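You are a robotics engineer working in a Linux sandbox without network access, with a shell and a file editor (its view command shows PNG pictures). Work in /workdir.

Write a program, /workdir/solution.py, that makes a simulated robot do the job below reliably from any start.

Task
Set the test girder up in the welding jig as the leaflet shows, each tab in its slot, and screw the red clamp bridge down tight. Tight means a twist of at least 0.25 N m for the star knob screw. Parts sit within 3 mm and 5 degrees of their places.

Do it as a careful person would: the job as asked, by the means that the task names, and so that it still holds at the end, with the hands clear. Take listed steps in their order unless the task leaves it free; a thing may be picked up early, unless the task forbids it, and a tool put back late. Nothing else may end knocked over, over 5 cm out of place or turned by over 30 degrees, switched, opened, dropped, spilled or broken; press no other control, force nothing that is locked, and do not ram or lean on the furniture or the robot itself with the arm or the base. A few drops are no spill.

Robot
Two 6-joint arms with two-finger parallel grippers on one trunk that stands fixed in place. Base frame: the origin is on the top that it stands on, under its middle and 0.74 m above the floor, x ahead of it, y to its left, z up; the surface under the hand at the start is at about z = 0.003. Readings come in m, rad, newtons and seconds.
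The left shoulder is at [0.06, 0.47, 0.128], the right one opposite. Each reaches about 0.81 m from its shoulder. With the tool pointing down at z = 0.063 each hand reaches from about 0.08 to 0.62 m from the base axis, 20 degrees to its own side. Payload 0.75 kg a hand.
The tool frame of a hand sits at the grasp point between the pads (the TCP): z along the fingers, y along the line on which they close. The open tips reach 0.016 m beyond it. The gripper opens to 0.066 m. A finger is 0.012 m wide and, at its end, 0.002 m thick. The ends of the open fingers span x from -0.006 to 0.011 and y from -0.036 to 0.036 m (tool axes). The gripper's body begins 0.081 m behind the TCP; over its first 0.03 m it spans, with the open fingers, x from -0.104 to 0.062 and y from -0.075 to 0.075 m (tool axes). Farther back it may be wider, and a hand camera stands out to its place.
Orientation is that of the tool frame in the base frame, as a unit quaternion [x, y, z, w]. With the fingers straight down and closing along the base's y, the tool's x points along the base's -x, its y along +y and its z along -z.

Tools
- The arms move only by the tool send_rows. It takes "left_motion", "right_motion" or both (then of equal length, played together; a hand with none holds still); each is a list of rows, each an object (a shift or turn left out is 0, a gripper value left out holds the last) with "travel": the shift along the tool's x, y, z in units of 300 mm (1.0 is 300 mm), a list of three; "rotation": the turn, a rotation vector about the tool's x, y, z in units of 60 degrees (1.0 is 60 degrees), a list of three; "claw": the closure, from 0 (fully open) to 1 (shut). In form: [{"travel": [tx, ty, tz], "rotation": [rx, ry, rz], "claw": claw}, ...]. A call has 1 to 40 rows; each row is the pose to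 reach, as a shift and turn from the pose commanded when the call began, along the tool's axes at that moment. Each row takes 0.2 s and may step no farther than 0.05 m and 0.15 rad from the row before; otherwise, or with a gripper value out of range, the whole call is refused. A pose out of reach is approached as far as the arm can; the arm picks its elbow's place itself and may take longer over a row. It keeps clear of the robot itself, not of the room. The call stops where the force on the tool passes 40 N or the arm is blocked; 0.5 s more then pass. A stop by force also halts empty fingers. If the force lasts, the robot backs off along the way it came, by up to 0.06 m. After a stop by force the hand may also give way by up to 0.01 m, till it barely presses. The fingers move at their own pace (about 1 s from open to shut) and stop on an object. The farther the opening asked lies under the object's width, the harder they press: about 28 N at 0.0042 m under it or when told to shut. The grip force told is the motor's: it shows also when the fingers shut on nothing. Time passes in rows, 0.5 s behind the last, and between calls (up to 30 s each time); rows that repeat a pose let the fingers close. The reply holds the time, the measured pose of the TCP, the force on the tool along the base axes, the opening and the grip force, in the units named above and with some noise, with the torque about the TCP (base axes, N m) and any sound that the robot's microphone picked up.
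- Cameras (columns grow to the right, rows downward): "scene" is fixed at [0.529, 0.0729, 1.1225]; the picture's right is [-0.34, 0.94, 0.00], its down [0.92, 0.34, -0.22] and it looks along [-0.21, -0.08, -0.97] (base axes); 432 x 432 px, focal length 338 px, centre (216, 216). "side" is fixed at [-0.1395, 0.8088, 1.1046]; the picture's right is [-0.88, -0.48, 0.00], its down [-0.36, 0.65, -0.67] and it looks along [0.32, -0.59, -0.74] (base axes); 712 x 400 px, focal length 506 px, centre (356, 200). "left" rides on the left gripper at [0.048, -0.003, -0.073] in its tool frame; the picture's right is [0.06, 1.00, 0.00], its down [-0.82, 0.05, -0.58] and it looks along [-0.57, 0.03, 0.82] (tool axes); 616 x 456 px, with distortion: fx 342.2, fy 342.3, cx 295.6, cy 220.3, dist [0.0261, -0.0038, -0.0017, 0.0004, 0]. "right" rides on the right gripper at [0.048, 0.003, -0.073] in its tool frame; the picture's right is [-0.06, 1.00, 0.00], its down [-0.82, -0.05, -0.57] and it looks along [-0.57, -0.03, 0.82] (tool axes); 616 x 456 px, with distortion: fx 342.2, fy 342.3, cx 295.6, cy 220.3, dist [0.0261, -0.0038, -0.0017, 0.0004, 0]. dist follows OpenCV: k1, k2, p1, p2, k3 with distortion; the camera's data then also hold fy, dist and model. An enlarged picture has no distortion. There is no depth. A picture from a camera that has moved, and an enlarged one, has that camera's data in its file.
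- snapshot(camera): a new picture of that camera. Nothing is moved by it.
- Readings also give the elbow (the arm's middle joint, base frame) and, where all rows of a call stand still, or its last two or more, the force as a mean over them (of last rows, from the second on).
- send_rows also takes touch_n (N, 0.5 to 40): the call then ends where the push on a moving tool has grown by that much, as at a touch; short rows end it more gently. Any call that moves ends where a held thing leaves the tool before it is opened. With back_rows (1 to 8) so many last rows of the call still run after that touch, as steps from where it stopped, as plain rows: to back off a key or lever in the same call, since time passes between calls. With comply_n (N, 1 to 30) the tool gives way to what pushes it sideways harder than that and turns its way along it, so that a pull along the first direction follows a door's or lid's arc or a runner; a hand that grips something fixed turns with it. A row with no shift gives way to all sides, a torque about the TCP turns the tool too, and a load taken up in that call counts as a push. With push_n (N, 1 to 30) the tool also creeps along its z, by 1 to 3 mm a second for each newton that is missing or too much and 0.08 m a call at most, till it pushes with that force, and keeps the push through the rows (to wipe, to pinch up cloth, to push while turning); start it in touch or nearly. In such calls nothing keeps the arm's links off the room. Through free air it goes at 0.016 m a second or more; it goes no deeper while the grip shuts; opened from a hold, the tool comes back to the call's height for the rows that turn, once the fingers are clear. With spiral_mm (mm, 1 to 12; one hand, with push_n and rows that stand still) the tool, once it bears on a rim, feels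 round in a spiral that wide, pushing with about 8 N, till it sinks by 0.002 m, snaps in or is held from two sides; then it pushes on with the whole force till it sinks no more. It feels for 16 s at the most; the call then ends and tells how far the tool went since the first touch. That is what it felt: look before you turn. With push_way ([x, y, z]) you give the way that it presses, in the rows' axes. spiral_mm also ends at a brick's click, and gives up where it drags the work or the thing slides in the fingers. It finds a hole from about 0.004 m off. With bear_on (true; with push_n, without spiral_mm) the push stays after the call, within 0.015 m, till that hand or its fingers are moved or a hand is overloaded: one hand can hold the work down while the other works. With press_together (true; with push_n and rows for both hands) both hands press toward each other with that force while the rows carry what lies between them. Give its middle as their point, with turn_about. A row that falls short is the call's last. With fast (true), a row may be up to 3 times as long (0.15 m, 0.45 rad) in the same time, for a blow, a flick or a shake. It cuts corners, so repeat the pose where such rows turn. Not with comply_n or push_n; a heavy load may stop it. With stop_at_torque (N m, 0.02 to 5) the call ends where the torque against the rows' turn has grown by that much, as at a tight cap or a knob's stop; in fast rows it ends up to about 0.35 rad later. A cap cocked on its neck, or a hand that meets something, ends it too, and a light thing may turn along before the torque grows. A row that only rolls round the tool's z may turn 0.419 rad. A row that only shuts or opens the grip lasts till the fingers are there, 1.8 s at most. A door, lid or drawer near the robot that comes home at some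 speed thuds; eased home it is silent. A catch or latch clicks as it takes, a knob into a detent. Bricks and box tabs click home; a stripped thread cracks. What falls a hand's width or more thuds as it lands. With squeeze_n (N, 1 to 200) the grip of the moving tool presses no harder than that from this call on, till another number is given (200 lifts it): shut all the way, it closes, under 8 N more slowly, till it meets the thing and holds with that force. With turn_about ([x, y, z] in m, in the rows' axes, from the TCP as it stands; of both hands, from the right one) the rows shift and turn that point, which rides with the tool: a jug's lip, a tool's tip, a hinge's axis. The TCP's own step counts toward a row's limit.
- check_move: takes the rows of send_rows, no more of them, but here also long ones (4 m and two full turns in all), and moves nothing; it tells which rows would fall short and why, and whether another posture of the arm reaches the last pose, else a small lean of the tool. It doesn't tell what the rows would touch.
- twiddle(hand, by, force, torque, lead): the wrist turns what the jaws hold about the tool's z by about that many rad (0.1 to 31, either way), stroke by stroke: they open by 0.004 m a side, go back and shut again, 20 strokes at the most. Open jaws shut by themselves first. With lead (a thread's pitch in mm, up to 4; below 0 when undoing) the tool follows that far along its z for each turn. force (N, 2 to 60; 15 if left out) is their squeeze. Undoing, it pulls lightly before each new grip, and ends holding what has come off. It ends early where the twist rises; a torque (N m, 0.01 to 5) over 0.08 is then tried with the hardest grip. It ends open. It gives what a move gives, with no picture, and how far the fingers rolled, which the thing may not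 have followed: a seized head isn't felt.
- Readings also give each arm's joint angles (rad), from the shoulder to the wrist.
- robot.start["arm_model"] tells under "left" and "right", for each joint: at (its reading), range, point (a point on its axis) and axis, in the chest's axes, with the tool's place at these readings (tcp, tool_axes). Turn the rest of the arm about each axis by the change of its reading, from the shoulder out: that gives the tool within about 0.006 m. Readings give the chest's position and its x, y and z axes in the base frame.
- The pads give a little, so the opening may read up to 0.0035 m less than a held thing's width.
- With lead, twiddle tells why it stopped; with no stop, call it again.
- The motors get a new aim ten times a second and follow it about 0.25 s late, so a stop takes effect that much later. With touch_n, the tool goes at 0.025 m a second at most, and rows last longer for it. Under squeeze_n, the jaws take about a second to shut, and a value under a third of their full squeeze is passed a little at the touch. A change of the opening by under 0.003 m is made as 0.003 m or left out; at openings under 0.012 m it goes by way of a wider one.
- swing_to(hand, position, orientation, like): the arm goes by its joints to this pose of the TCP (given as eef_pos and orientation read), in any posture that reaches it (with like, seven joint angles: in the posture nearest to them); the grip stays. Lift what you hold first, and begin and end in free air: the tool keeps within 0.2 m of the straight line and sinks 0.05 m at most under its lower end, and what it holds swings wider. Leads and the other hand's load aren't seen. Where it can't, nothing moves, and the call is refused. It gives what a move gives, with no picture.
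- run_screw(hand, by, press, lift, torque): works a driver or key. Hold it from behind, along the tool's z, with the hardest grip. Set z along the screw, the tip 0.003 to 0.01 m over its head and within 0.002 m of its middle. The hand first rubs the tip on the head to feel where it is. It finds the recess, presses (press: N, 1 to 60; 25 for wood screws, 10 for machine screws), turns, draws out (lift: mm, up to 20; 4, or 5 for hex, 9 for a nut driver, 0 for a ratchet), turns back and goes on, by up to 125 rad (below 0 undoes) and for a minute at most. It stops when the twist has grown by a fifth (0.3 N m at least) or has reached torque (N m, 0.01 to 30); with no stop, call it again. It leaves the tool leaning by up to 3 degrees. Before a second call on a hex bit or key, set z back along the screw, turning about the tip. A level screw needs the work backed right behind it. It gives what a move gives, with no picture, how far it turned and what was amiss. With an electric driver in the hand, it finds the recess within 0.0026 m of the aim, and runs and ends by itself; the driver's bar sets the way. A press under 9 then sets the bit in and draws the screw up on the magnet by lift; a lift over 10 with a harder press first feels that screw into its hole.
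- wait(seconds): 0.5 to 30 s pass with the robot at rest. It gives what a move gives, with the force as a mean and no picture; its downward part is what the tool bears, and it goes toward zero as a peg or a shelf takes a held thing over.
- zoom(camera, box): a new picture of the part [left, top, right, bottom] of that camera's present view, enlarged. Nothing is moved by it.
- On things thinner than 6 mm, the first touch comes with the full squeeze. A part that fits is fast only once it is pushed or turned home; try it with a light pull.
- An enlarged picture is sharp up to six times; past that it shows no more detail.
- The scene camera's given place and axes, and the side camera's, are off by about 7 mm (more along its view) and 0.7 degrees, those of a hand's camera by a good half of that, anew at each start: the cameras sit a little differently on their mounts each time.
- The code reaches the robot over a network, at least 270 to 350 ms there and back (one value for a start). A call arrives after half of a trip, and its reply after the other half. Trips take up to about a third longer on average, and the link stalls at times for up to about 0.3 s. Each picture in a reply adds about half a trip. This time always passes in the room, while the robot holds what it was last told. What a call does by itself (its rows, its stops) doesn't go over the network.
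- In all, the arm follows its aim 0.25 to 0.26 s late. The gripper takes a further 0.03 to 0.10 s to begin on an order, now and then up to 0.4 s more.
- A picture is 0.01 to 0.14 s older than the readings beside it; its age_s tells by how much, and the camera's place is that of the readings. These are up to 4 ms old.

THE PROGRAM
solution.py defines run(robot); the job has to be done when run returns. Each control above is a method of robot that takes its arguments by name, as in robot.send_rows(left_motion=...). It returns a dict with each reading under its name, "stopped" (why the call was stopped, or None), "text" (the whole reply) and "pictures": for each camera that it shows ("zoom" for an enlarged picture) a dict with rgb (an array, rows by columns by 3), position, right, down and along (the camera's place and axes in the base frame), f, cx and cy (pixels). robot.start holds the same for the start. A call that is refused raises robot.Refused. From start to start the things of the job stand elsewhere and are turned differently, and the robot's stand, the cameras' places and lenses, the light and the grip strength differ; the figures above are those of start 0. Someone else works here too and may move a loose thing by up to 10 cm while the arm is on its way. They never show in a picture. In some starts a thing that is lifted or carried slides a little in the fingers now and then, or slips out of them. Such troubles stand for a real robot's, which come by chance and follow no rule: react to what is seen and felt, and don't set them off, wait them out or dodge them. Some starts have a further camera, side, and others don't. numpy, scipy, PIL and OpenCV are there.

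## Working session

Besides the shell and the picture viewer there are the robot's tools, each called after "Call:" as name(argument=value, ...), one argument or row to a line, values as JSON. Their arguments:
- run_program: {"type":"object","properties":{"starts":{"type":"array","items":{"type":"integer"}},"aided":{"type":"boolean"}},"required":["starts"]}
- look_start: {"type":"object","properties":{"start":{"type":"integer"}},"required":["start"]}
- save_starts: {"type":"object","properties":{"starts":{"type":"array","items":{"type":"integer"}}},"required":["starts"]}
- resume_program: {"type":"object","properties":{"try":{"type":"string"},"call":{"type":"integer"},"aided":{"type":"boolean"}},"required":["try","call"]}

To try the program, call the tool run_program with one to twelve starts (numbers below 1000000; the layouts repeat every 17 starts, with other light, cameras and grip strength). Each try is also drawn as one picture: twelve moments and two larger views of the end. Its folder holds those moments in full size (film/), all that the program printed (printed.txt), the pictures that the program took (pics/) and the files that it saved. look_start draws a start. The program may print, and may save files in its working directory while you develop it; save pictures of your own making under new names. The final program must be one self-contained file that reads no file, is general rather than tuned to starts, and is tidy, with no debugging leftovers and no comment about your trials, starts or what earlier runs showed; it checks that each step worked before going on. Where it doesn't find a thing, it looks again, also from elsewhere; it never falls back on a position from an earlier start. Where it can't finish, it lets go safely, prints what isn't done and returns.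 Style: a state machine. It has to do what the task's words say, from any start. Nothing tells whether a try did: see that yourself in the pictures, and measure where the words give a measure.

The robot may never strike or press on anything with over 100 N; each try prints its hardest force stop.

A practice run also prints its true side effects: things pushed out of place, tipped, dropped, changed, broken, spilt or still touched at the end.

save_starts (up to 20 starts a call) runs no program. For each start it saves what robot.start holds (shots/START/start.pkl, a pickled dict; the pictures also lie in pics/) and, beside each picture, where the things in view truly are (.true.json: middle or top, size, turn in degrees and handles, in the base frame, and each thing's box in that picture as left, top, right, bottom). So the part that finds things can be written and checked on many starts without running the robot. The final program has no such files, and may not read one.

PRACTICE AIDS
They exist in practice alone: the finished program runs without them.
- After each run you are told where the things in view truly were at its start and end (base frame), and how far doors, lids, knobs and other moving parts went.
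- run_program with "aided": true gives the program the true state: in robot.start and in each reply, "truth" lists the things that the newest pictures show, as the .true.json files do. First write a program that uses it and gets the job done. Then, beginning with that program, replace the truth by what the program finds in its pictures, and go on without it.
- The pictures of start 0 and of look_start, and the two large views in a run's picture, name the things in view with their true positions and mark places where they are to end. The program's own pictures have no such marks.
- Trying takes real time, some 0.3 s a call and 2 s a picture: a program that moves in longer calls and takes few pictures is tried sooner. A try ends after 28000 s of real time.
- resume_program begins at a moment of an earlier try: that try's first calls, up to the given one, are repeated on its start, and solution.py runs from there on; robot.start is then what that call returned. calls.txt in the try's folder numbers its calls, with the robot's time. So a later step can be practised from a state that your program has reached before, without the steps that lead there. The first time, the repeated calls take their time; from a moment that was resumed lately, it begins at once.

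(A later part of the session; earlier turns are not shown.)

Call:
run_program(
  starts=[312,313,314,315,316,317,318,319,320,321],
)

```text
start 312: the program ran to its end; ended at 2188 s after 1013 calls; force stops 0; side effects: none; picture: runs/044_start312/film.png
truly, at the start (base frame, m): dark bottom flange middle [0.226, 0.385, 0.023], turned -90.0 degrees; bright top flange middle [0.319, 0.385, 0.023], turned -91.0 degrees; long web plate middle [0.385, 0.385, 0.04], turned -90.0 degrees; narrow stiffener middle [0.452, 0.497, 0.037], turned -90.0 degrees; narrow stiffener middle [0.452, 0.452, 0.037], turned -90.0 degrees; narrow stiffener middle [0.452, 0.407, 0.037], turned -90.0 degrees; narrow stiffener middle [0.452, 0.362, 0.037], turned -90.0 degrees; girder end plate middle [0.452, 0.317, 0.037], turned -90.0 degrees; girder end plate middle [0.452, 0.272, 0.037], turned -90.0 degrees; yellow stop disc middle [0.363, -0.457, 0.017], turned -158.0 degrees; yellow stop disc middle [0.42, 0.006, 0.017], turned 1.0 degrees; yellow stop disc middle [0.083, -0.088, 0.017], turned 37.0 degrees; yellow stop disc middle [0.398, 0.17, 0.017], turned 80.0 degrees; yellow stop disc middle [0.555, -0.218, 0.017], turned -143.0 degrees; yellow stop disc middle [0.473, -0.444, 0.017], turned 130.0 degrees; brass earth stud middle [0.452, -0.199, 0.058], turned -90.0 degrees
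truly, at the end (base frame, m): dark bottom flange middle [0.278, 0.05, 0.033], turned -90.0 degrees; bright top flange middle [0.278, 0.049, 0.099], turned -90.0 degrees; long web plate middle [0.278, 0.05, 0.066], turned -90.0 degrees; narrow stiffener middle [0.294, 0.078, 0.063], turned -89.0 degrees; narrow stiffener middle [0.294, 0.021, 0.063], turned -90.0 degrees; narrow stiffener middle [0.262, 0.021, 0.063], turned -90.0 degrees; narrow stiffener middle [0.263, 0.077, 0.063], turned 90.0 degrees; girder end plate middle [0.278, -0.047, 0.063], turned -89.0 degrees; girder end plate middle [0.278, 0.145, 0.063], turned -90.0 degrees; yellow stop disc middle [0.278, -0.075, 0.027], turned -97.0 degrees; yellow stop disc middle [0.278, 0.175, 0.027], turned 1.0 degrees; yellow stop disc middle [0.228, 0.125, 0.027], turned -22.0 degrees; yellow stop disc middle [0.328, 0.125, 0.027], turned 80.0 degrees; yellow stop disc middle [0.228, -0.025, 0.027], turned -37.0 degrees; yellow stop disc middle [0.328, -0.025, 0.027], turned 160.0 degrees; brass earth stud middle [0.328, -0.075, 0.042], turned -59.0 degrees
The girder is set up and clamped.

start 313: the program ran to its end; ended at 2083 s after 990 calls; force stops 0; side effects: none; picture: runs/044_start313/film.png
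truly, at the start (base frame, m): dark bottom flange middle [0.226, 0.385, 0.023], turned -90.0 degrees; bright top flange middle [0.316, 0.385, 0.023], turned -90.0 degrees; long web plate middle [0.385, 0.385, 0.04], turned -90.0 degrees; narrow stiffener middle [0.452, 0.497, 0.037], turned -90.0 degrees; narrow stiffener middle [0.452, 0.452, 0.037], turned -90.0 degrees; narrow stiffener middle [0.452, 0.407, 0.037], turned -90.0 degrees; narrow stiffener middle [0.452, 0.362, 0.037], turned -90.0 degrees; girder end plate middle [0.452, 0.317, 0.037], turned -90.0 degrees; girder end plate middle [0.452, 0.272, 0.037], turned -90.0 degrees; yellow stop disc middle [0.092, -0.21, 0.017], turned 105.0 degrees; yellow stop disc middle [0.628, -0.272, 0.017], turned 99.0 degrees; yellow stop disc middle [0.39, -0.083, 0.017], turned -135.0 degrees; yellow stop disc middle [0.558, -0.293, 0.017], turned 29.0 degrees; yellow stop disc middle [0.419, -0.007, 0.017], turned 177.0 degrees; yellow stop disc middle [0.224, -0.467, 0.017], turned -23.0 degrees; brass earth stud middle [0.452, -0.199, 0.058], turned -90.0 degrees
truly, at the end (base frame, m): dark bottom flange middle [0.277, 0.051, 0.033], turned -90.0 degrees; bright top flange middle [0.277, 0.05, 0.099], turned -90.0 degrees; long web plate middle [0.277, 0.051, 0.066], turned -90.0 degrees; narrow stiffener middle [0.293, 0.079, 0.063], turned -90.0 degrees; narrow stiffener middle [0.293, 0.023, 0.063], turned -90.0 degrees; narrow stiffener middle [0.261, 0.079, 0.063], turned 90.0 degrees; narrow stiffener middle [0.261, 0.023, 0.063], turned 90.0 degrees; girder end plate middle [0.277, -0.045, 0.063], turned -90.0 degrees; girder end plate middle [0.277, 0.147, 0.063], turned -90.0 degrees; yellow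 stop disc middle [0.278, 0.175, 0.027], turned 1.0 degrees; yellow stop disc middle [0.228, 0.125, 0.027], turned 144.0 degrees; yellow stop disc middle [0.228, -0.025, 0.027], turned -109.0 degrees; yellow stop disc middle [0.328, -0.025, 0.027], turned 104.0 degrees; yellow stop disc middle [0.328, 0.125, 0.027], turned 177.0 degrees; yellow stop disc middle [0.278, -0.075, 0.027], turned -5.0 degrees; brass earth stud middle [0.328, -0.075, 0.042], turned -60.0 degrees
Trouble: the stop disc is no longer where it was
Not done: 1 x brass stud not set

start 314: the program ran to its end; ended at 2264 s after 1067 calls; force stops 0; side effects: none; picture: runs/044_start314/film.png
truly, at the start (base frame, m): dark bottom flange middle [0.226, 0.485, 0.023], turned -90.0 degrees; bright top flange middle [0.316, 0.485, 0.023], turned -90.0 degrees; long web plate middle [0.385, 0.485, 0.04], turned -90.0 degrees; narrow stiffener middle [0.452, 0.597, 0.037], turned -90.0 degrees; narrow stiffener middle [0.452, 0.552, 0.037], turned -90.0 degrees; narrow stiffener middle [0.452, 0.507, 0.037], turned -90.0 degrees; narrow stiffener middle [0.452, 0.462, 0.037], turned -90.0 degrees; girder end plate middle [0.452, 0.417, 0.037], turned -90.0 degrees; girder end plate middle [0.452, 0.372, 0.037], turned -90.0 degrees; yellow stop disc middle [0.386, 0.184, 0.017], turned -9.0 degrees; yellow stop disc middle [0.3, -0.175, 0.023], turned -90.0 degrees; yellow stop disc middle [0.086, -0.047, 0.017], turned -140.0 degrees; yellow stop disc middle [0.231, -0.03, 0.015], turned 4.0 degrees; yellow stop disc middle [0.478, 0.012, 0.017], turned 98.0 degrees; yellow stop disc middle [0.154, -0.147, 0.017], turned -2.0 degrees; brass earth stud middle [0.452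, -0.099, 0.058], turned -90.0 degrees
truly, at the end (base frame, m): dark bottom flange middle [0.279, 0.149, 0.033], turned -90.0 degrees; bright top flange middle [0.279, 0.149, 0.099], turned 90.0 degrees; long web plate middle [0.279, 0.149, 0.066], turned 90.0 degrees; narrow stiffener middle [0.263, 0.121, 0.063], turned -90.0 degrees; narrow stiffener middle [0.263, 0.177, 0.063], turned -90.0 degrees; narrow stiffener middle [0.295, 0.121, 0.063], turned -90.0 degrees; narrow stiffener middle [0.294, 0.177, 0.063], turned -90.0 degrees; girder end plate middle [0.279, 0.053, 0.063], turned -90.0 degrees; girder end plate middle [0.279, 0.245, 0.063], turned -90.0 degrees; yellow stop disc middle [0.278, 0.275, 0.027], turned -40.0 degrees; yellow stop disc middle [0.278, 0.025, 0.027], turned -46.0 degrees; yellow stop disc middle [0.328, 0.075, 0.027], turned 160.0 degrees; yellow stop disc middle [0.228, 0.225, 0.027], turned -57.0 degrees; yellow stop disc middle [0.328, 0.225, 0.027], turned -38.0 degrees; yellow stop disc middle [0.228, 0.075, 0.027], turned -62.0 degrees; brass earth stud middle [0.328, 0.025, 0.042], turned -47.0 degrees
Trouble: the left arm stopped: out of reach
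The girder is set up and clamped.

start 315: the program ran to its end; ended at 2380 s after 1072 calls; force stops 0; side effects: none; picture: runs/044_start315/film.png
truly, at the start (base frame, m): dark bottom flange middle [0.226, 0.335, 0.023], turned -90.0 degrees; bright top flange middle [0.316, 0.335, 0.023], turned -90.0 degrees; long web plate middle [0.385, 0.335, 0.04], turned -90.0 degrees; narrow stiffener middle [0.452, 0.447, 0.037], turned -90.0 degrees; narrow stiffener middle [0.452, 0.402, 0.037], turned -90.0 degrees; narrow stiffener middle [0.452, 0.357, 0.037], turned -90.0 degrees; narrow stiffener middle [0.452, 0.312, 0.037], turned -90.0 degrees; girder end plate middle [0.452, 0.267, 0.037], turned -90.0 degrees; girder end plate middle [0.452, 0.222, 0.037], turned -90.0 degrees; yellow stop disc middle [0.239, -0.499, 0.017], turned -103.0 degrees; yellow stop disc middle [0.161, -0.301, 0.017], turned 85.0 degrees; yellow stop disc middle [0.171, -0.137, 0.017], turned -76.0 degrees; yellow stop disc middle [0.167, -0.215, 0.017], turned -107.0 degrees; yellow stop disc middle [0.136, -0.021, 0.017], turned -1.0 degrees; yellow stop disc middle [0.463, -0.494, 0.017], turned 31.0 degrees; brass earth stud middle [0.452, -0.249, 0.058], turned -90.0 degrees
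truly, at the end (base frame, m): dark bottom flange middle [0.278, -0.001, 0.033], turned -90.0 degrees; bright top flange middle [0.278, -0.001, 0.099], turned -90.0 degrees; long web plate middle [0.279, -0.001, 0.066], turned -90.0 degrees; narrow stiffener middle [0.294, 0.027, 0.063], turned -90.0 degrees; narrow stiffener middle [0.262, -0.029, 0.063], turned -90.0 degrees; narrow stiffener middle [0.294, -0.029, 0.063], turned -90.0 degrees; narrow stiffener middle [0.263, 0.027, 0.063], turned 90.0 degrees; girder end plate middle [0.278, 0.095, 0.063], turned -90.0 degrees; girder end plate middle [0.278, -0.097, 0.063], turned -90.0 degrees; yellow stop disc middle [0.278, -0.125, 0.027], turned -29.0 degrees; yellow stop disc middle [0.228, -0.075, 0.027], turned 84.0 degrees; yellow stop disc middle [0.328, 0.075, 0.027], turned -152.0 degrees; yellow stop disc middle [0.228, 0.075, 0.027], turned -92.0 degrees; yellow stop disc middle [0.278, 0.125, 0.027], turned -31.0 degrees; yellow stop disc middle [0.328, -0.075, 0.027], turned 93.0 degrees; brass earth stud middle [0.328, -0.125, 0.042], turned -62.0 degrees
The girder is set up and clamped.

start 316: the program ran to its end; ended at 2144 s after 1023 calls; force stops 0; side effects: none; picture: runs/044_start316/film.png
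truly, at the start (base frame, m): dark bottom flange middle [0.226, 0.485, 0.023], turned -90.0 degrees; bright top flange middle [0.316, 0.485, 0.023], turned -90.0 degrees; long web plate middle [0.385, 0.485, 0.04], turned -90.0 degrees; narrow stiffener middle [0.452, 0.597, 0.037], turned -90.0 degrees; narrow stiffener middle [0.452, 0.552, 0.037], turned -90.0 degrees; narrow stiffener middle [0.452, 0.507, 0.037], turned -90.0 degrees; narrow stiffener middle [0.452, 0.462, 0.037], turned -90.0 degrees; girder end plate middle [0.452, 0.417, 0.037], turned -90.0 degrees; girder end plate middle [0.452, 0.372, 0.037], turned -90.0 degrees; yellow stop disc middle [0.132, -0.052, 0.017], turned 75.0 degrees; yellow stop disc middle [0.382, -0.031, 0.017], turned -168.0 degrees; yellow stop disc middle [0.249, -0.182, 0.015], turned 17.0 degrees; yellow stop disc middle [0.669, -0.154, 0.017], turned 94.0 degrees; yellow stop disc middle [0.273, -0.038, 0.017], turned 161.0 degrees; yellow stop disc middle [0.165, -0.264, 0.017], turned -86.0 degrees; brass earth stud middle [0.452, -0.099, 0.058], turned -90.0 degrees
truly, at the end (base frame, m): dark bottom flange middle [0.278, 0.149, 0.033], turned 90.0 degrees; bright top flange middle [0.278, 0.148, 0.099], turned 90.0 degrees; long web plate middle [0.278, 0.149, 0.066], turned 90.0 degrees; narrow stiffener middle [0.262, 0.121, 0.063], turned 90.0 degrees; narrow stiffener middle [0.262, 0.177, 0.063], turned -90.0 degrees; narrow stiffener middle [0.294, 0.177, 0.063], turned -89.0 degrees; narrow stiffener middle [0.294, 0.121, 0.063], turned -90.0 degrees; girder end plate middle [0.277, 0.053, 0.063], turned -90.0 degrees; girder end plate middle [0.278, 0.245, 0.063], turned -90.0 degrees; yellow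 stop disc middle [0.278, 0.275, 0.027], turned 29.0 degrees; yellow stop disc middle [0.278, 0.025, 0.027], turned -153.0 degrees; yellow stop disc middle [0.328, 0.075, 0.027], turned -45.0 degrees; yellow stop disc middle [0.228, 0.225, 0.027], turned 154.0 degrees; yellow stop disc middle [0.328, 0.225, 0.027], turned -154.0 degrees; yellow stop disc middle [0.228, 0.075, 0.027], turned -57.0 degrees; brass earth stud middle [0.328, 0.025, 0.042], turned -45.0 degrees
The girder is set up and clamped.

start 317: the program ran to its end; ended at 2191 s after 1008 calls; force stops 0; side effects: none; picture: runs/044_start317/film.png
truly, at the start (base frame, m): dark bottom flange middle [0.227, 0.385, 0.023], turned -90.0 degrees; bright top flange middle [0.316, 0.385, 0.023], turned -90.0 degrees; long web plate middle [0.385, 0.385, 0.04], turned -90.0 degrees; narrow stiffener middle [0.452, 0.497, 0.037], turned -90.0 degrees; narrow stiffener middle [0.452, 0.452, 0.037], turned -90.0 degrees; narrow stiffener middle [0.452, 0.407, 0.037], turned -90.0 degrees; narrow stiffener middle [0.452, 0.362, 0.037], turned -90.0 degrees; girder end plate middle [0.452, 0.317, 0.037], turned -90.0 degrees; girder end plate middle [0.452, 0.272, 0.037], turned -90.0 degrees; yellow stop disc middle [0.131, -0.329, 0.017], turned -97.0 degrees; yellow stop disc middle [0.207, -0.312, 0.017], turned -158.0 degrees; yellow stop disc middle [0.531, -0.261, 0.017], turned 172.0 degrees; yellow stop disc middle [0.53, -0.401, 0.017], turned -75.0 degrees; yellow stop disc middle [0.369, -0.127, 0.021], turned 4.0 degrees; yellow stop disc middle [0.423, -0.437, 0.017], turned -117.0 degrees; brass earth stud middle [0.452, -0.199, 0.058], turned -90.0 degrees
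truly, at the end (base frame, m): dark bottom flange middle [0.278, 0.05, 0.033], turned -90.0 degrees; bright top flange middle [0.278, 0.051, 0.099], turned -90.0 degrees; long web plate middle [0.278, 0.051, 0.066], turned -90.0 degrees; narrow stiffener middle [0.263, 0.078, 0.063], turned 90.0 degrees; narrow stiffener middle [0.294, 0.022, 0.063], turned -89.0 degrees; narrow stiffener middle [0.294, 0.078, 0.063], turned -89.0 degrees; narrow stiffener middle [0.263, 0.022, 0.063], turned 90.0 degrees; girder end plate middle [0.278, -0.045, 0.063], turned -90.0 degrees; girder end plate middle [0.279, 0.146, 0.063], turned -90.0 degrees; yellow stop disc middle [0.228, 0.125, 0.027], turned 173.0 degrees; yellow stop disc middle [0.228, -0.025, 0.027], turned -158.0 degrees; yellow stop disc middle [0.328, 0.124, 0.027], turned 147.0 degrees; yellow stop disc middle [0.328, -0.025, 0.027], turned 0.0 degrees; yellow stop disc middle [0.278, 0.175, 0.027], turned 63.0 degrees; yellow stop disc middle [0.278, -0.075, 0.027], turned -58.0 degrees; brass earth stud middle [0.328, -0.075, 0.042], turned -75.0 degrees
Not done: 1 x brass stud not set

start 318: the program ran to its end; ended at 2161 s after 1011 calls; force stops 0; side effects: none; picture: runs/044_start318/film.png
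truly, at the start (base frame, m): dark bottom flange middle [0.226, 0.385, 0.023], turned -90.0 degrees; bright top flange middle [0.316, 0.385, 0.023], turned -90.0 degrees; long web plate middle [0.385, 0.385, 0.04], turned -90.0 degrees; narrow stiffener middle [0.452, 0.497, 0.037], turned -90.0 degrees; narrow stiffener middle [0.452, 0.452, 0.037], turned -90.0 degrees; narrow stiffener middle [0.452, 0.407, 0.037], turned -90.0 degrees; narrow stiffener middle [0.452, 0.362, 0.037], turned -90.0 degrees; girder end plate middle [0.452, 0.317, 0.037], turned -90.0 degrees; girder end plate middle [0.452, 0.272, 0.037], turned -90.0 degrees; yellow stop disc middle [0.457, 0.055, 0.017], turned 71.0 degrees; yellow stop disc middle [0.635, -0.358, 0.017], turned 126.0 degrees; yellow stop disc middle [0.161, -0.07, 0.017], turned 31.0 degrees; yellow stop disc middle [0.533, -0.249, 0.017], turned 167.0 degrees; yellow stop disc middle [0.145, -0.184, 0.017], turned 119.0 degrees; yellow stop disc middle [0.255, -0.411, 0.017], turned 23.0 degrees; brass earth stud middle [0.452, -0.199, 0.058], turned -90.0 degrees
truly, at the end (base frame, m): dark bottom flange middle [0.278, 0.051, 0.033], turned -90.0 degrees; bright top flange middle [0.278, 0.051, 0.099], turned -90.0 degrees; long web plate middle [0.278, 0.051, 0.066], turned -90.0 degrees; narrow stiffener middle [0.294, 0.023, 0.063], turned -90.0 degrees; narrow stiffener middle [0.294, 0.079, 0.063], turned -89.0 degrees; narrow stiffener middle [0.262, 0.079, 0.063], turned -90.0 degrees; narrow stiffener middle [0.263, 0.023, 0.063], turned 90.0 degrees; girder end plate middle [0.278, -0.045, 0.063], turned -90.0 degrees; girder end plate middle [0.277, 0.147, 0.063], turned -90.0 degrees; yellow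 stop disc middle [0.328, 0.125, 0.027], turned 55.0 degrees; yellow stop disc middle [0.228, -0.025, 0.027], turned -145.0 degrees; yellow stop disc middle [0.278, 0.175, 0.027], turned -31.0 degrees; yellow stop disc middle [0.328, -0.025, 0.027], turned 158.0 degrees; yellow stop disc middle [0.228, 0.125, 0.027], turned 14.0 degrees; yellow stop disc middle [0.278, -0.075, 0.027], turned 68.0 degrees; brass earth stud middle [0.328, -0.075, 0.042], turned -76.0 degrees
Trouble: the stop disc is no longer where it was
The girder is set up and clamped.

start 319: the program ran to its end; ended at 2290 s after 1060 calls; force stops 0; side effects: none; picture: runs/044_start319/film.png
truly, at the start (base frame, m): dark bottom flange middle [0.225, 0.384, 0.023], turned -87.0 degrees; bright top flange middle [0.316, 0.385, 0.023], turned -90.0 degrees; long web plate middle [0.385, 0.385, 0.04], turned -90.0 degrees; narrow stiffener middle [0.452, 0.497, 0.037], turned -90.0 degrees; narrow stiffener middle [0.452, 0.452, 0.037], turned -90.0 degrees; narrow stiffener middle [0.452, 0.407, 0.037], turned -90.0 degrees; narrow stiffener middle [0.452, 0.362, 0.037], turned -90.0 degrees; girder end plate middle [0.452, 0.317, 0.037], turned -90.0 degrees; girder end plate middle [0.452, 0.272, 0.037], turned -90.0 degrees; yellow stop disc middle [0.405, 0.076, 0.017], turned -131.0 degrees; yellow stop disc middle [0.589, -0.281, 0.017], turned -79.0 degrees; yellow stop disc middle [0.427, -0.13, 0.017], turned -58.0 degrees; yellow stop disc middle [0.124, -0.133, 0.017], turned -158.0 degrees; yellow stop disc middle [0.135, -0.242, 0.017], turned -160.0 degrees; yellow stop disc middle [0.263, -0.48, 0.017], turned -151.0 degrees; brass earth stud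 middle [0.452, -0.199, 0.058], turned -90.0 degrees
truly, at the end (base frame, m): dark bottom flange middle [0.278, 0.05, 0.033], turned -90.0 degrees; bright top flange middle [0.278, 0.049, 0.099], turned -90.0 degrees; long web plate middle [0.278, 0.049, 0.066], turned -90.0 degrees; narrow stiffener middle [0.293, 0.021, 0.063], turned -90.0 degrees; narrow stiffener middle [0.293, 0.077, 0.063], turned -90.0 degrees; narrow stiffener middle [0.262, 0.078, 0.063], turned -91.0 degrees; narrow stiffener middle [0.262, 0.021, 0.063], turned 90.0 degrees; girder end plate middle [0.277, -0.047, 0.063], turned -90.0 degrees; girder end plate middle [0.278, 0.145, 0.063], turned -90.0 degrees; yellow stop disc middle [0.328, 0.125, 0.027], turned -131.0 degrees; yellow stop disc middle [0.228, -0.025, 0.027], turned -4.0 degrees; yellow stop disc middle [0.328, -0.025, 0.027], turned -58.0 degrees; yellow stop disc middle [0.278, 0.175, 0.027], turned 156.0 degrees; yellow stop disc middle [0.228, 0.125, 0.027], turned 124.0 degrees; yellow stop disc middle [0.278, -0.075, 0.027], turned -91.0 degrees; brass earth stud middle [0.328, -0.075, 0.042], turned -74.0 degrees
Trouble: the stop disc does not go into its seat
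The girder is set up and clamped.

start 320: the program ran to its end; ended at 2111 s after 968 calls; force stops 0; side effects: none; picture: runs/044_start320/film.png
truly, at the start (base frame, m): dark bottom flange middle [0.226, 0.385, 0.023], turned -90.0 degrees; bright top flange middle [0.316, 0.385, 0.023], turned -90.0 degrees; long web plate middle [0.385, 0.385, 0.04], turned -90.0 degrees; narrow stiffener middle [0.452, 0.497, 0.037], turned -90.0 degrees; narrow stiffener middle [0.452, 0.452, 0.037], turned -90.0 degrees; narrow stiffener middle [0.452, 0.407, 0.037], turned -90.0 degrees; narrow stiffener middle [0.452, 0.362, 0.037], turned -90.0 degrees; girder end plate middle [0.452, 0.317, 0.037], turned -90.0 degrees; girder end plate middle [0.452, 0.272, 0.037], turned -90.0 degrees; yellow stop disc middle [0.212, -0.439, 0.017], turned 121.0 degrees; yellow stop disc middle [0.414, 0.123, 0.017], turned -4.0 degrees; yellow stop disc middle [0.511, -0.261, 0.017], turned -15.0 degrees; yellow stop disc middle [0.508, -0.432, 0.017], turned -86.0 degrees; yellow stop disc middle [0.389, -0.036, 0.017], turned -91.0 degrees; yellow stop disc middle [0.643, -0.239, 0.017], turned 167.0 degrees; brass earth stud middle [0.452, -0.199, 0.058], turned -90.0 degrees
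truly, at the end (base frame, m): dark bottom flange middle [0.277, 0.05, 0.033], turned -90.0 degrees; bright top flange middle [0.277, 0.05, 0.099], turned -90.0 degrees; long web plate middle [0.277, 0.05, 0.066], turned -90.0 degrees; narrow stiffener middle [0.262, 0.077, 0.063], turned 90.0 degrees; narrow stiffener middle [0.293, 0.021, 0.063], turned -90.0 degrees; narrow stiffener middle [0.293, 0.077, 0.063], turned -90.0 degrees; narrow stiffener middle [0.262, 0.022, 0.063], turned 90.0 degrees; girder end plate middle [0.278, -0.046, 0.063], turned -90.0 degrees; girder end plate middle [0.277, 0.146, 0.063], turned -90.0 degrees; yellow stop disc middle [0.228, -0.025, 0.027], turned 120.0 degrees; yellow stop disc middle [0.328, 0.125, 0.027], turned -6.0 degrees; yellow stop disc middle [0.328, -0.025, 0.027], turned 60.0 degrees; yellow stop disc middle [0.278, -0.075, 0.027], turned -42.0 degrees; yellow stop disc middle [0.278, 0.175, 0.027], turned -121.0 degrees; yellow stop disc middle [0.228, 0.125, 0.027], turned -132.0 degrees; brass earth stud middle [0.328, -0.075, 0.042], turned -75.0 degrees
The girder is set up and clamped.

start 321: the program ran to its end; ended at 2138 s after 1007 calls; force stops 0; side effects: none; picture: runs/044_start321/film.png
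truly, at the start (base frame, m): dark bottom flange middle [0.226, 0.485, 0.023], turned -90.0 degrees; bright top flange middle [0.316, 0.485, 0.023], turned -90.0 degrees; long web plate middle [0.385, 0.485, 0.04], turned -90.0 degrees; narrow stiffener middle [0.452, 0.597, 0.037], turned -90.0 degrees; narrow stiffener middle [0.452, 0.552, 0.037], turned -90.0 degrees; narrow stiffener middle [0.452, 0.507, 0.037], turned -90.0 degrees; narrow stiffener middle [0.452, 0.462, 0.037], turned -90.0 degrees; girder end plate middle [0.452, 0.417, 0.037], turned -90.0 degrees; girder end plate middle [0.452, 0.372, 0.037], turned -90.0 degrees; yellow stop disc middle [0.089, 0.04, 0.017], turned -105.0 degrees; yellow stop disc middle [0.454, 0.05, 0.017], turned 17.0 degrees; yellow stop disc middle [0.115, -0.079, 0.017], turned 27.0 degrees; yellow stop disc middle [0.369, -0.31, 0.017], turned 26.0 degrees; yellow stop disc middle [0.422, 0.225, 0.017], turned 154.0 degrees; yellow stop disc middle [0.591, -0.156, 0.017], turned -1.0 degrees; brass earth stud middle [0.452, -0.099, 0.058], turned -90.0 degrees
truly, at the end (base frame, m): dark bottom flange middle [0.279, 0.149, 0.033], turned -90.0 degrees; bright top flange middle [0.279, 0.149, 0.099], turned -90.0 degrees; long web plate middle [0.279, 0.149, 0.066], turned -90.0 degrees; narrow stiffener middle [0.263, 0.121, 0.063], turned 90.0 degrees; narrow stiffener middle [0.264, 0.177, 0.063], turned 91.0 degrees; narrow stiffener middle [0.295, 0.177, 0.063], turned -90.0 degrees; narrow stiffener middle [0.294, 0.121, 0.063], turned -90.0 degrees; girder end plate middle [0.279, 0.053, 0.063], turned -90.0 degrees; girder end plate middle [0.28, 0.245, 0.063], turned -90.0 degrees; yellow stop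 disc middle [0.328, 0.225, 0.027], turned -151.0 degrees; yellow stop disc middle [0.328, 0.075, 0.027], turned 2.0 degrees; yellow stop disc middle [0.228, 0.225, 0.027], turned -4.0 degrees; yellow stop disc middle [0.278, 0.025, 0.027], turned 70.0 degrees; yellow stop disc middle [0.278, 0.275, 0.027], turned 153.0 degrees; yellow stop disc middle [0.228, 0.075, 0.027], turned 58.0 degrees; brass earth stud middle [0.328, 0.025, 0.042], turned -74.0 degrees
Not done: 1 x brass stud not set
```

```bash
cd /workdir; ls runs/044_start313; ls runs/044_start313/film; ls runs/044_start313/pics | tail -8; tail -25 runs/044_start313/calls.txt | cut -c1-220; cat dev/replay.py; cat dev/pc.py
```

```text
calls.txt
film
film.png
pics
printed.txt
solution.py
00_0s.png
01_77s.png
02_145s.png
03_207s.png
04_325s.png
05_504s.png
06_767s.png
07_1006s.png
08_1242s.png
09_1450s.png
10_1784s.png
11_2083s.png
963_left.json
963_left.png
973_left.json
973_left.png
983_left.json
983_left.png
993_left.json
993_left.png
966 2037.4 s send_rows
967 2039.6 s send_rows
968 2041.8 s send_rows
969 2042.8 s send_rows
970 2043.0 s snapshot
971 2045.3 s send_rows
972 2046.7 s send_rows
973 2048.8 s send_rows
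974 2049.8 s swing_to
975 2051.0 s send_rows
976 2052.2 s send_rows
977 2053.4 s send_rows
978 2054.6 s send_rows
979 2055.8 s send_rows
980 2057.0 s send_rows
981 2057.3 s snapshot
982 2059.7 s send_rows
983 2065.6 s send_rows
984 2066.8 s send_rows
985 2067.0 s zoom
986 2070.7 s send_rows
987 2070.9 s zoom
988 2076.2 s send_rows
989 2076.4 s zoom
990 2083.3 s send_rows
"""Offline replay of a built run's pictures."""
import sys,os,glob,json,pickle
sys.path.insert(0,'/workdir/dev')
import tracer
from tracer import *
class Fake:
    Refused=KeyError
    def __init__(s,run,start):
        s.start=pickle.load(open(f'/workdir/shots/{start}/start.pkl','rb')); s.n=0; s.queue=[]
        L=[l.split() for l in open(f'/workdir/runs/{run}/calls.txt')]
        calls=[int(l[0]) for l in L if l[-1] in('snapshot','zoom')]
        fs=sorted([f for f in glob.glob(f'/workdir/runs/{run}/pics/*.png') if not os.path.basename(f).startswith('000')],key=lambda f:int(os.path.basename(f).split('_')[0]))[-len(calls):]
        s.files=dict(zip(calls,fs))
    def pic(s,n):
        d=json.load(open(s.files[n][:-4]+'.json')); d['rgb']=cv2.imread(s.files[n])[...,::-1].copy(); return d
    def snapshot(s,**k):
        s.n=s.queue.pop(0); p=s.pic(s.n); return {'pictures':{k['camera']:p,'zoom':p}}
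    zoom=snapshot
def whose(job,n):
    v=View(job.robot.pic(n)); name=os.path.basename(job.robot.files[n])
    best=None
    for a in job.arms:
        if 'zoom' not in name and a.hand not in name: continue
        q=a.chain.inverse(v.given@inv(a.mount),a.q)
        if q is not None and (best is None or norm(q-a.q)<norm(best[1]-best[0].q)): best=(a,q)
    return best
def put(job,arm,n):
    v=View(job.robot.pic(n)); q=arm.chain.inverse(v.given@inv(arm.mount),arm.q)
    if q is None: q=arm.chain.inverse(v.given@inv(arm.mount))
    arm.q=q; job.robot.queue.append(n)
    if arm.load: arm.load.pose=arm.tool()@arm.hold
def setup(run,start,fingers,sights):
    r=Fake(run,start); tracer.BOT=r; tracer.LOG=sys.stdout
    job=Job(r); w=job.world
    for a in job.arms: a.q=a.rest
    r.queue=list(range(5,14)); job.travel=lambda *a:None
    job.survey()
    for a,F,S in zip(job.arms,fingers,sights):
        a.q=a.rest
        for n in F: put(job,a,n)
        def sp(width,a=a): a.width=width
        a.spread_fingers=sp; a.learn_fingers(); del a.spread_fingers
        for n in S:
            put(job,a,n); job.sight(a,w.jig.place)
        a.q=a.rest
    del job.travel
    return job
def save(job,f):
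    r=job.robot; job.robot=None
    for a in job.arms: a.robot=None
    Pk(open(f,'wb')).dump(job); job.robot=r
    for a in job.arms: a.robot=r
def restore(f,run,start):
    r=Fake(run,start); tracer.BOT=r; tracer.LOG=sys.stdout
    job=load(f); job.robot=r
    for a in job.arms: a.robot=r
    return job
"""pc.py run cols size from to step : pictures by call number"""
import sys,glob,os,cv2,numpy as np
run,cols,size=sys.argv[1],int(sys.argv[2]),int(sys.argv[3])
L=[l.split() for l in open(f'/workdir/runs/{run}/calls.txt')]
calls=[(int(l[0]),l[1]) for l in L if l[-1] in('snapshot','zoom')]
fs=sorted([f for f in glob.glob(f'/workdir/runs/{run}/pics/*.png') if not os.path.basename(f).startswith('000')],key=lambda f:int(os.path.basename(f).split('_')[0]))
fs=fs[-len(calls):]
if sys.argv[4]=='list': sel=[i for i,(c,t) in enumerate(calls) if str(c) in sys.argv[5:]]
else:
    a,b,st=map(int,sys.argv[4:7]); sel=[i for i,(c,t) in enumerate(calls) if a<=c<=b][::st]
ims=[]
for i in sel:
    im=cv2.imread(fs[i]); im=(np.clip(im/255,0,1)**0.7*255).astype(np.uint8)
    s=min(size/im.shape[1],size*0.75/im.shape[0]); im=cv2.resize(im,None,fx=s,fy=s,interpolation=cv2.INTER_AREA)
    out=np.zeros((int(size*0.75)+1,size,3),np.uint8); out[:im.shape[0],:im.shape[1]]=im
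    cv2.putText(out,f'{calls[i][0]} {calls[i][1]}s '+os.path.basename(fs[i])[:-4].split('_')[1],(3,14),0,0.45,(0,255,255),1); ims.append(out)
while len(ims)%cols: ims.append(ims[0]*0)
cv2.imwrite('/tmp/s.png',np.vstack([np.hstack(ims[i:i+cols]) for i in range(0,len(ims),cols)]))
print(len(sel))
```

View /workdir/runs/044_start313/film.png

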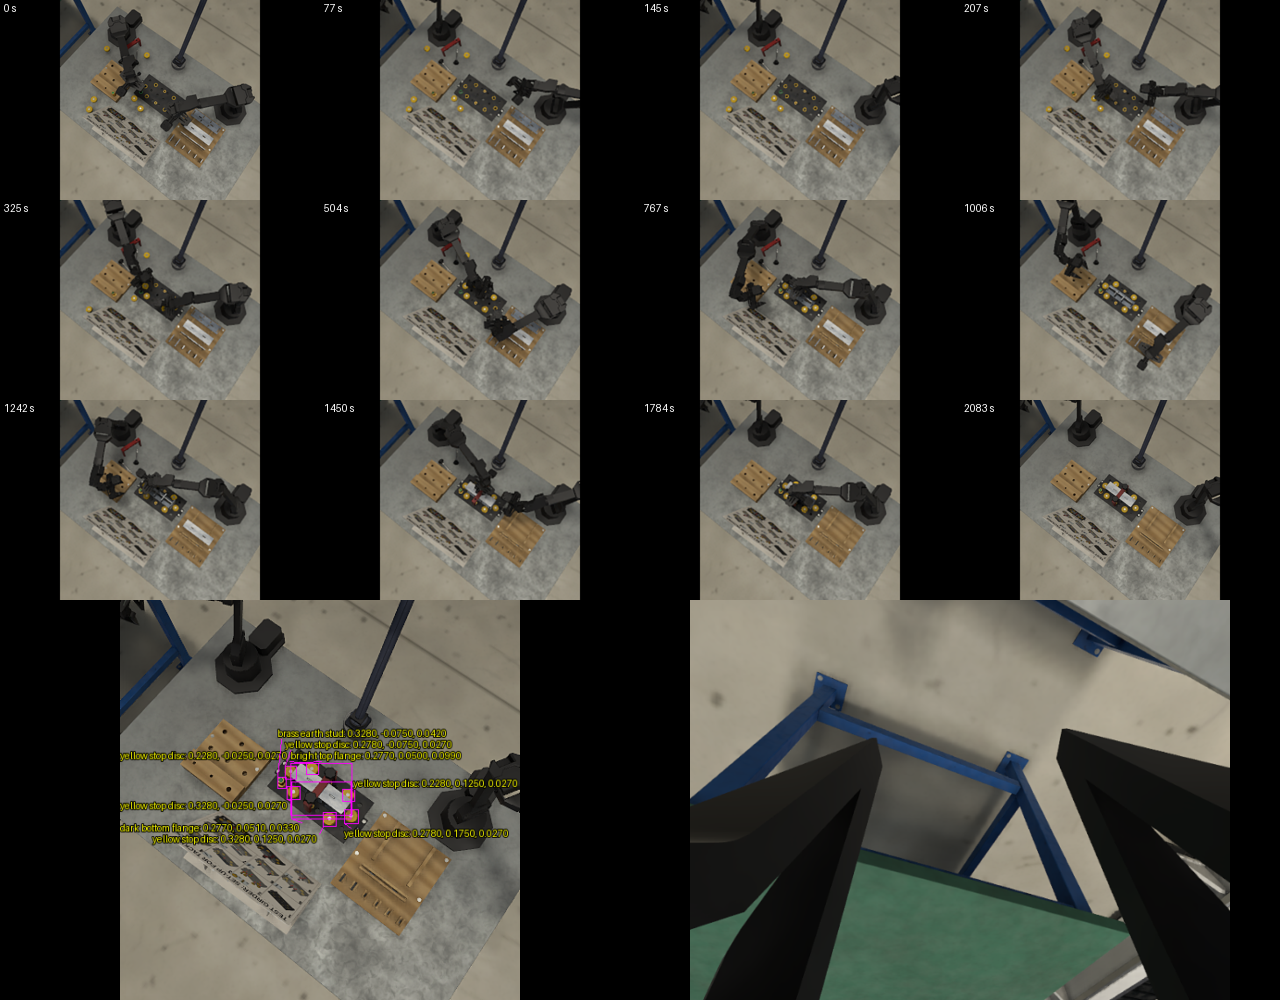

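```bash
cd /workdir; cat > /tmp/fin.py <<'E'
import sys,glob,os,cv2,numpy as np
rows=[]
for run in sys.argv[1:]:
    fs=sorted([f for f in glob.glob(f'/workdir/runs/{run}/pics/*.png')],key=lambda f:int(os.path.basename(f).split('_')[0]))[-3:]
    r=[]
    for f in fs:
        im=cv2.imread(f); im=(np.clip(im/255,0,1)**0.7*255).astype(np.uint8); im=cv2.resize(im,(520,385),interpolation=cv2.INTER_AREA)
        cv2.putText(im,run+' '+os.path.basename(f),(3,14),0,0.5,(0,255,255),1); r.append(im)
    rows.append(np.hstack(r))
cv2.imwrite('/tmp/s.png',np.vstack(rows))
E
python /tmp/fin.py 044_start313 044_start317 044_start321
```

```text
(no output)
```

View /tmp/s.png

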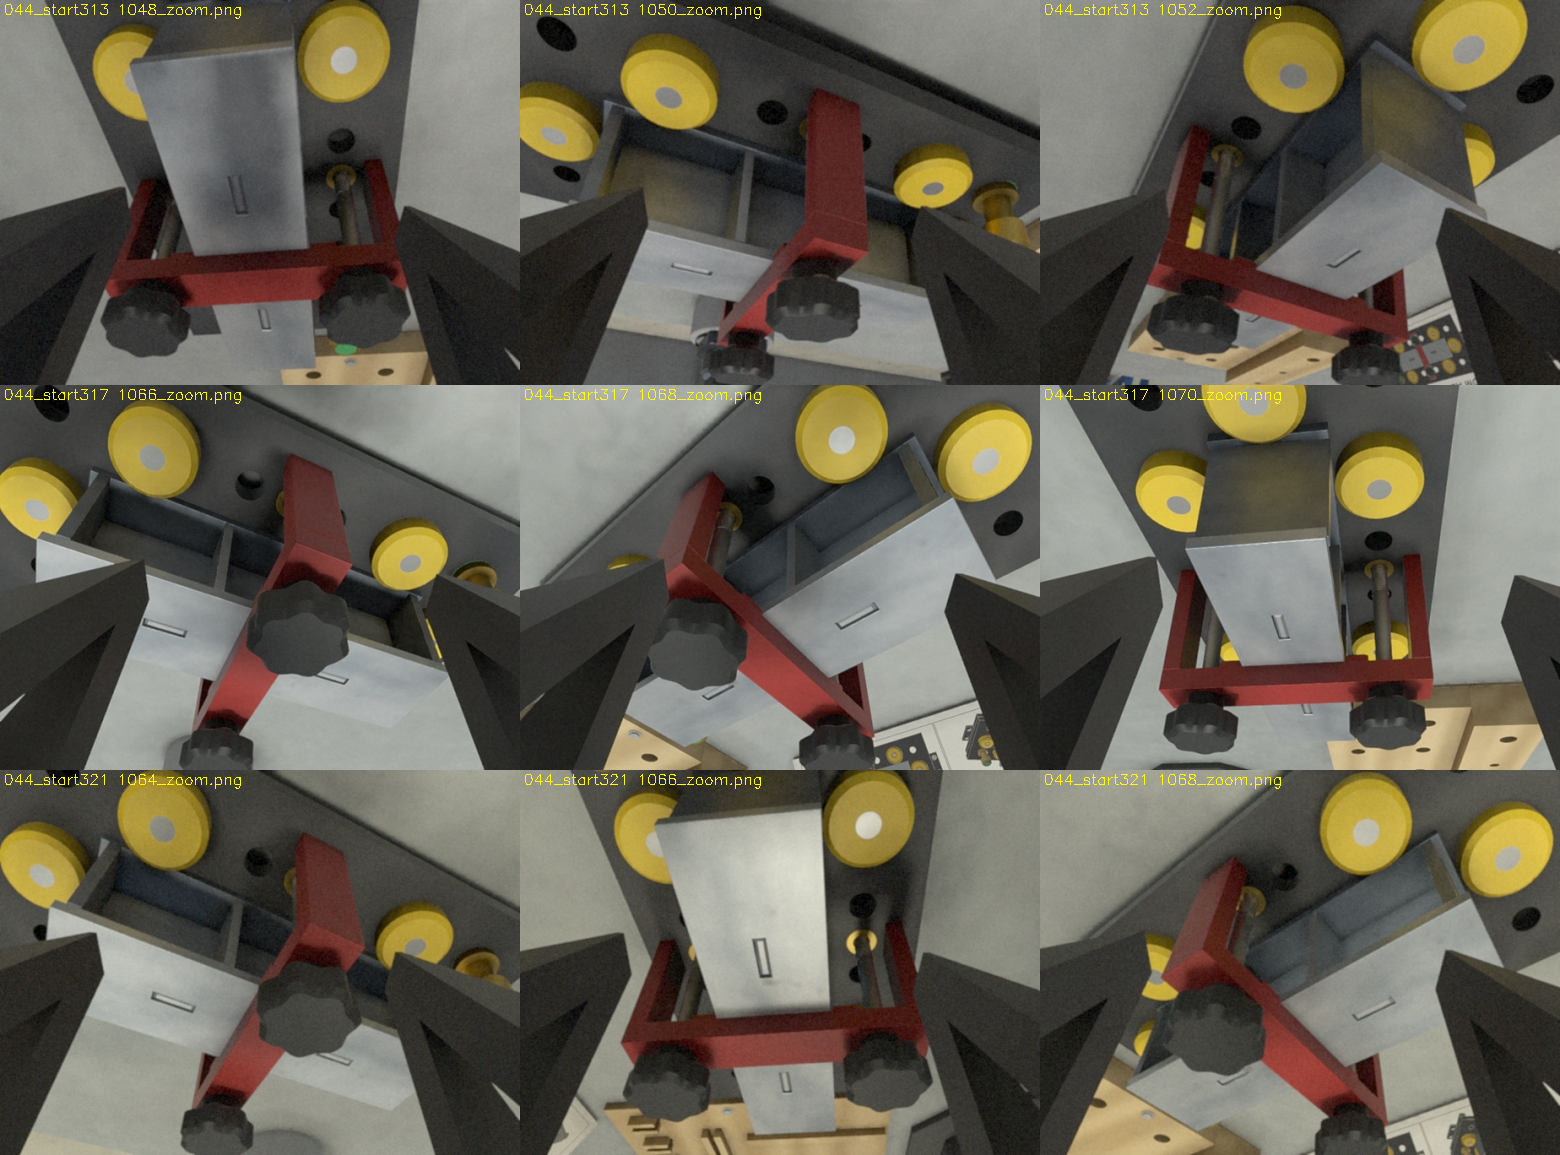

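```bash
cd /workdir; python /tmp/fin.py 044_start312 044_start314 044_start315 044_start316; cp /tmp/s.png /tmp/s1.png; python /tmp/fin.py 044_start318 044_start319 044_start320
```

```text
(no output)
```

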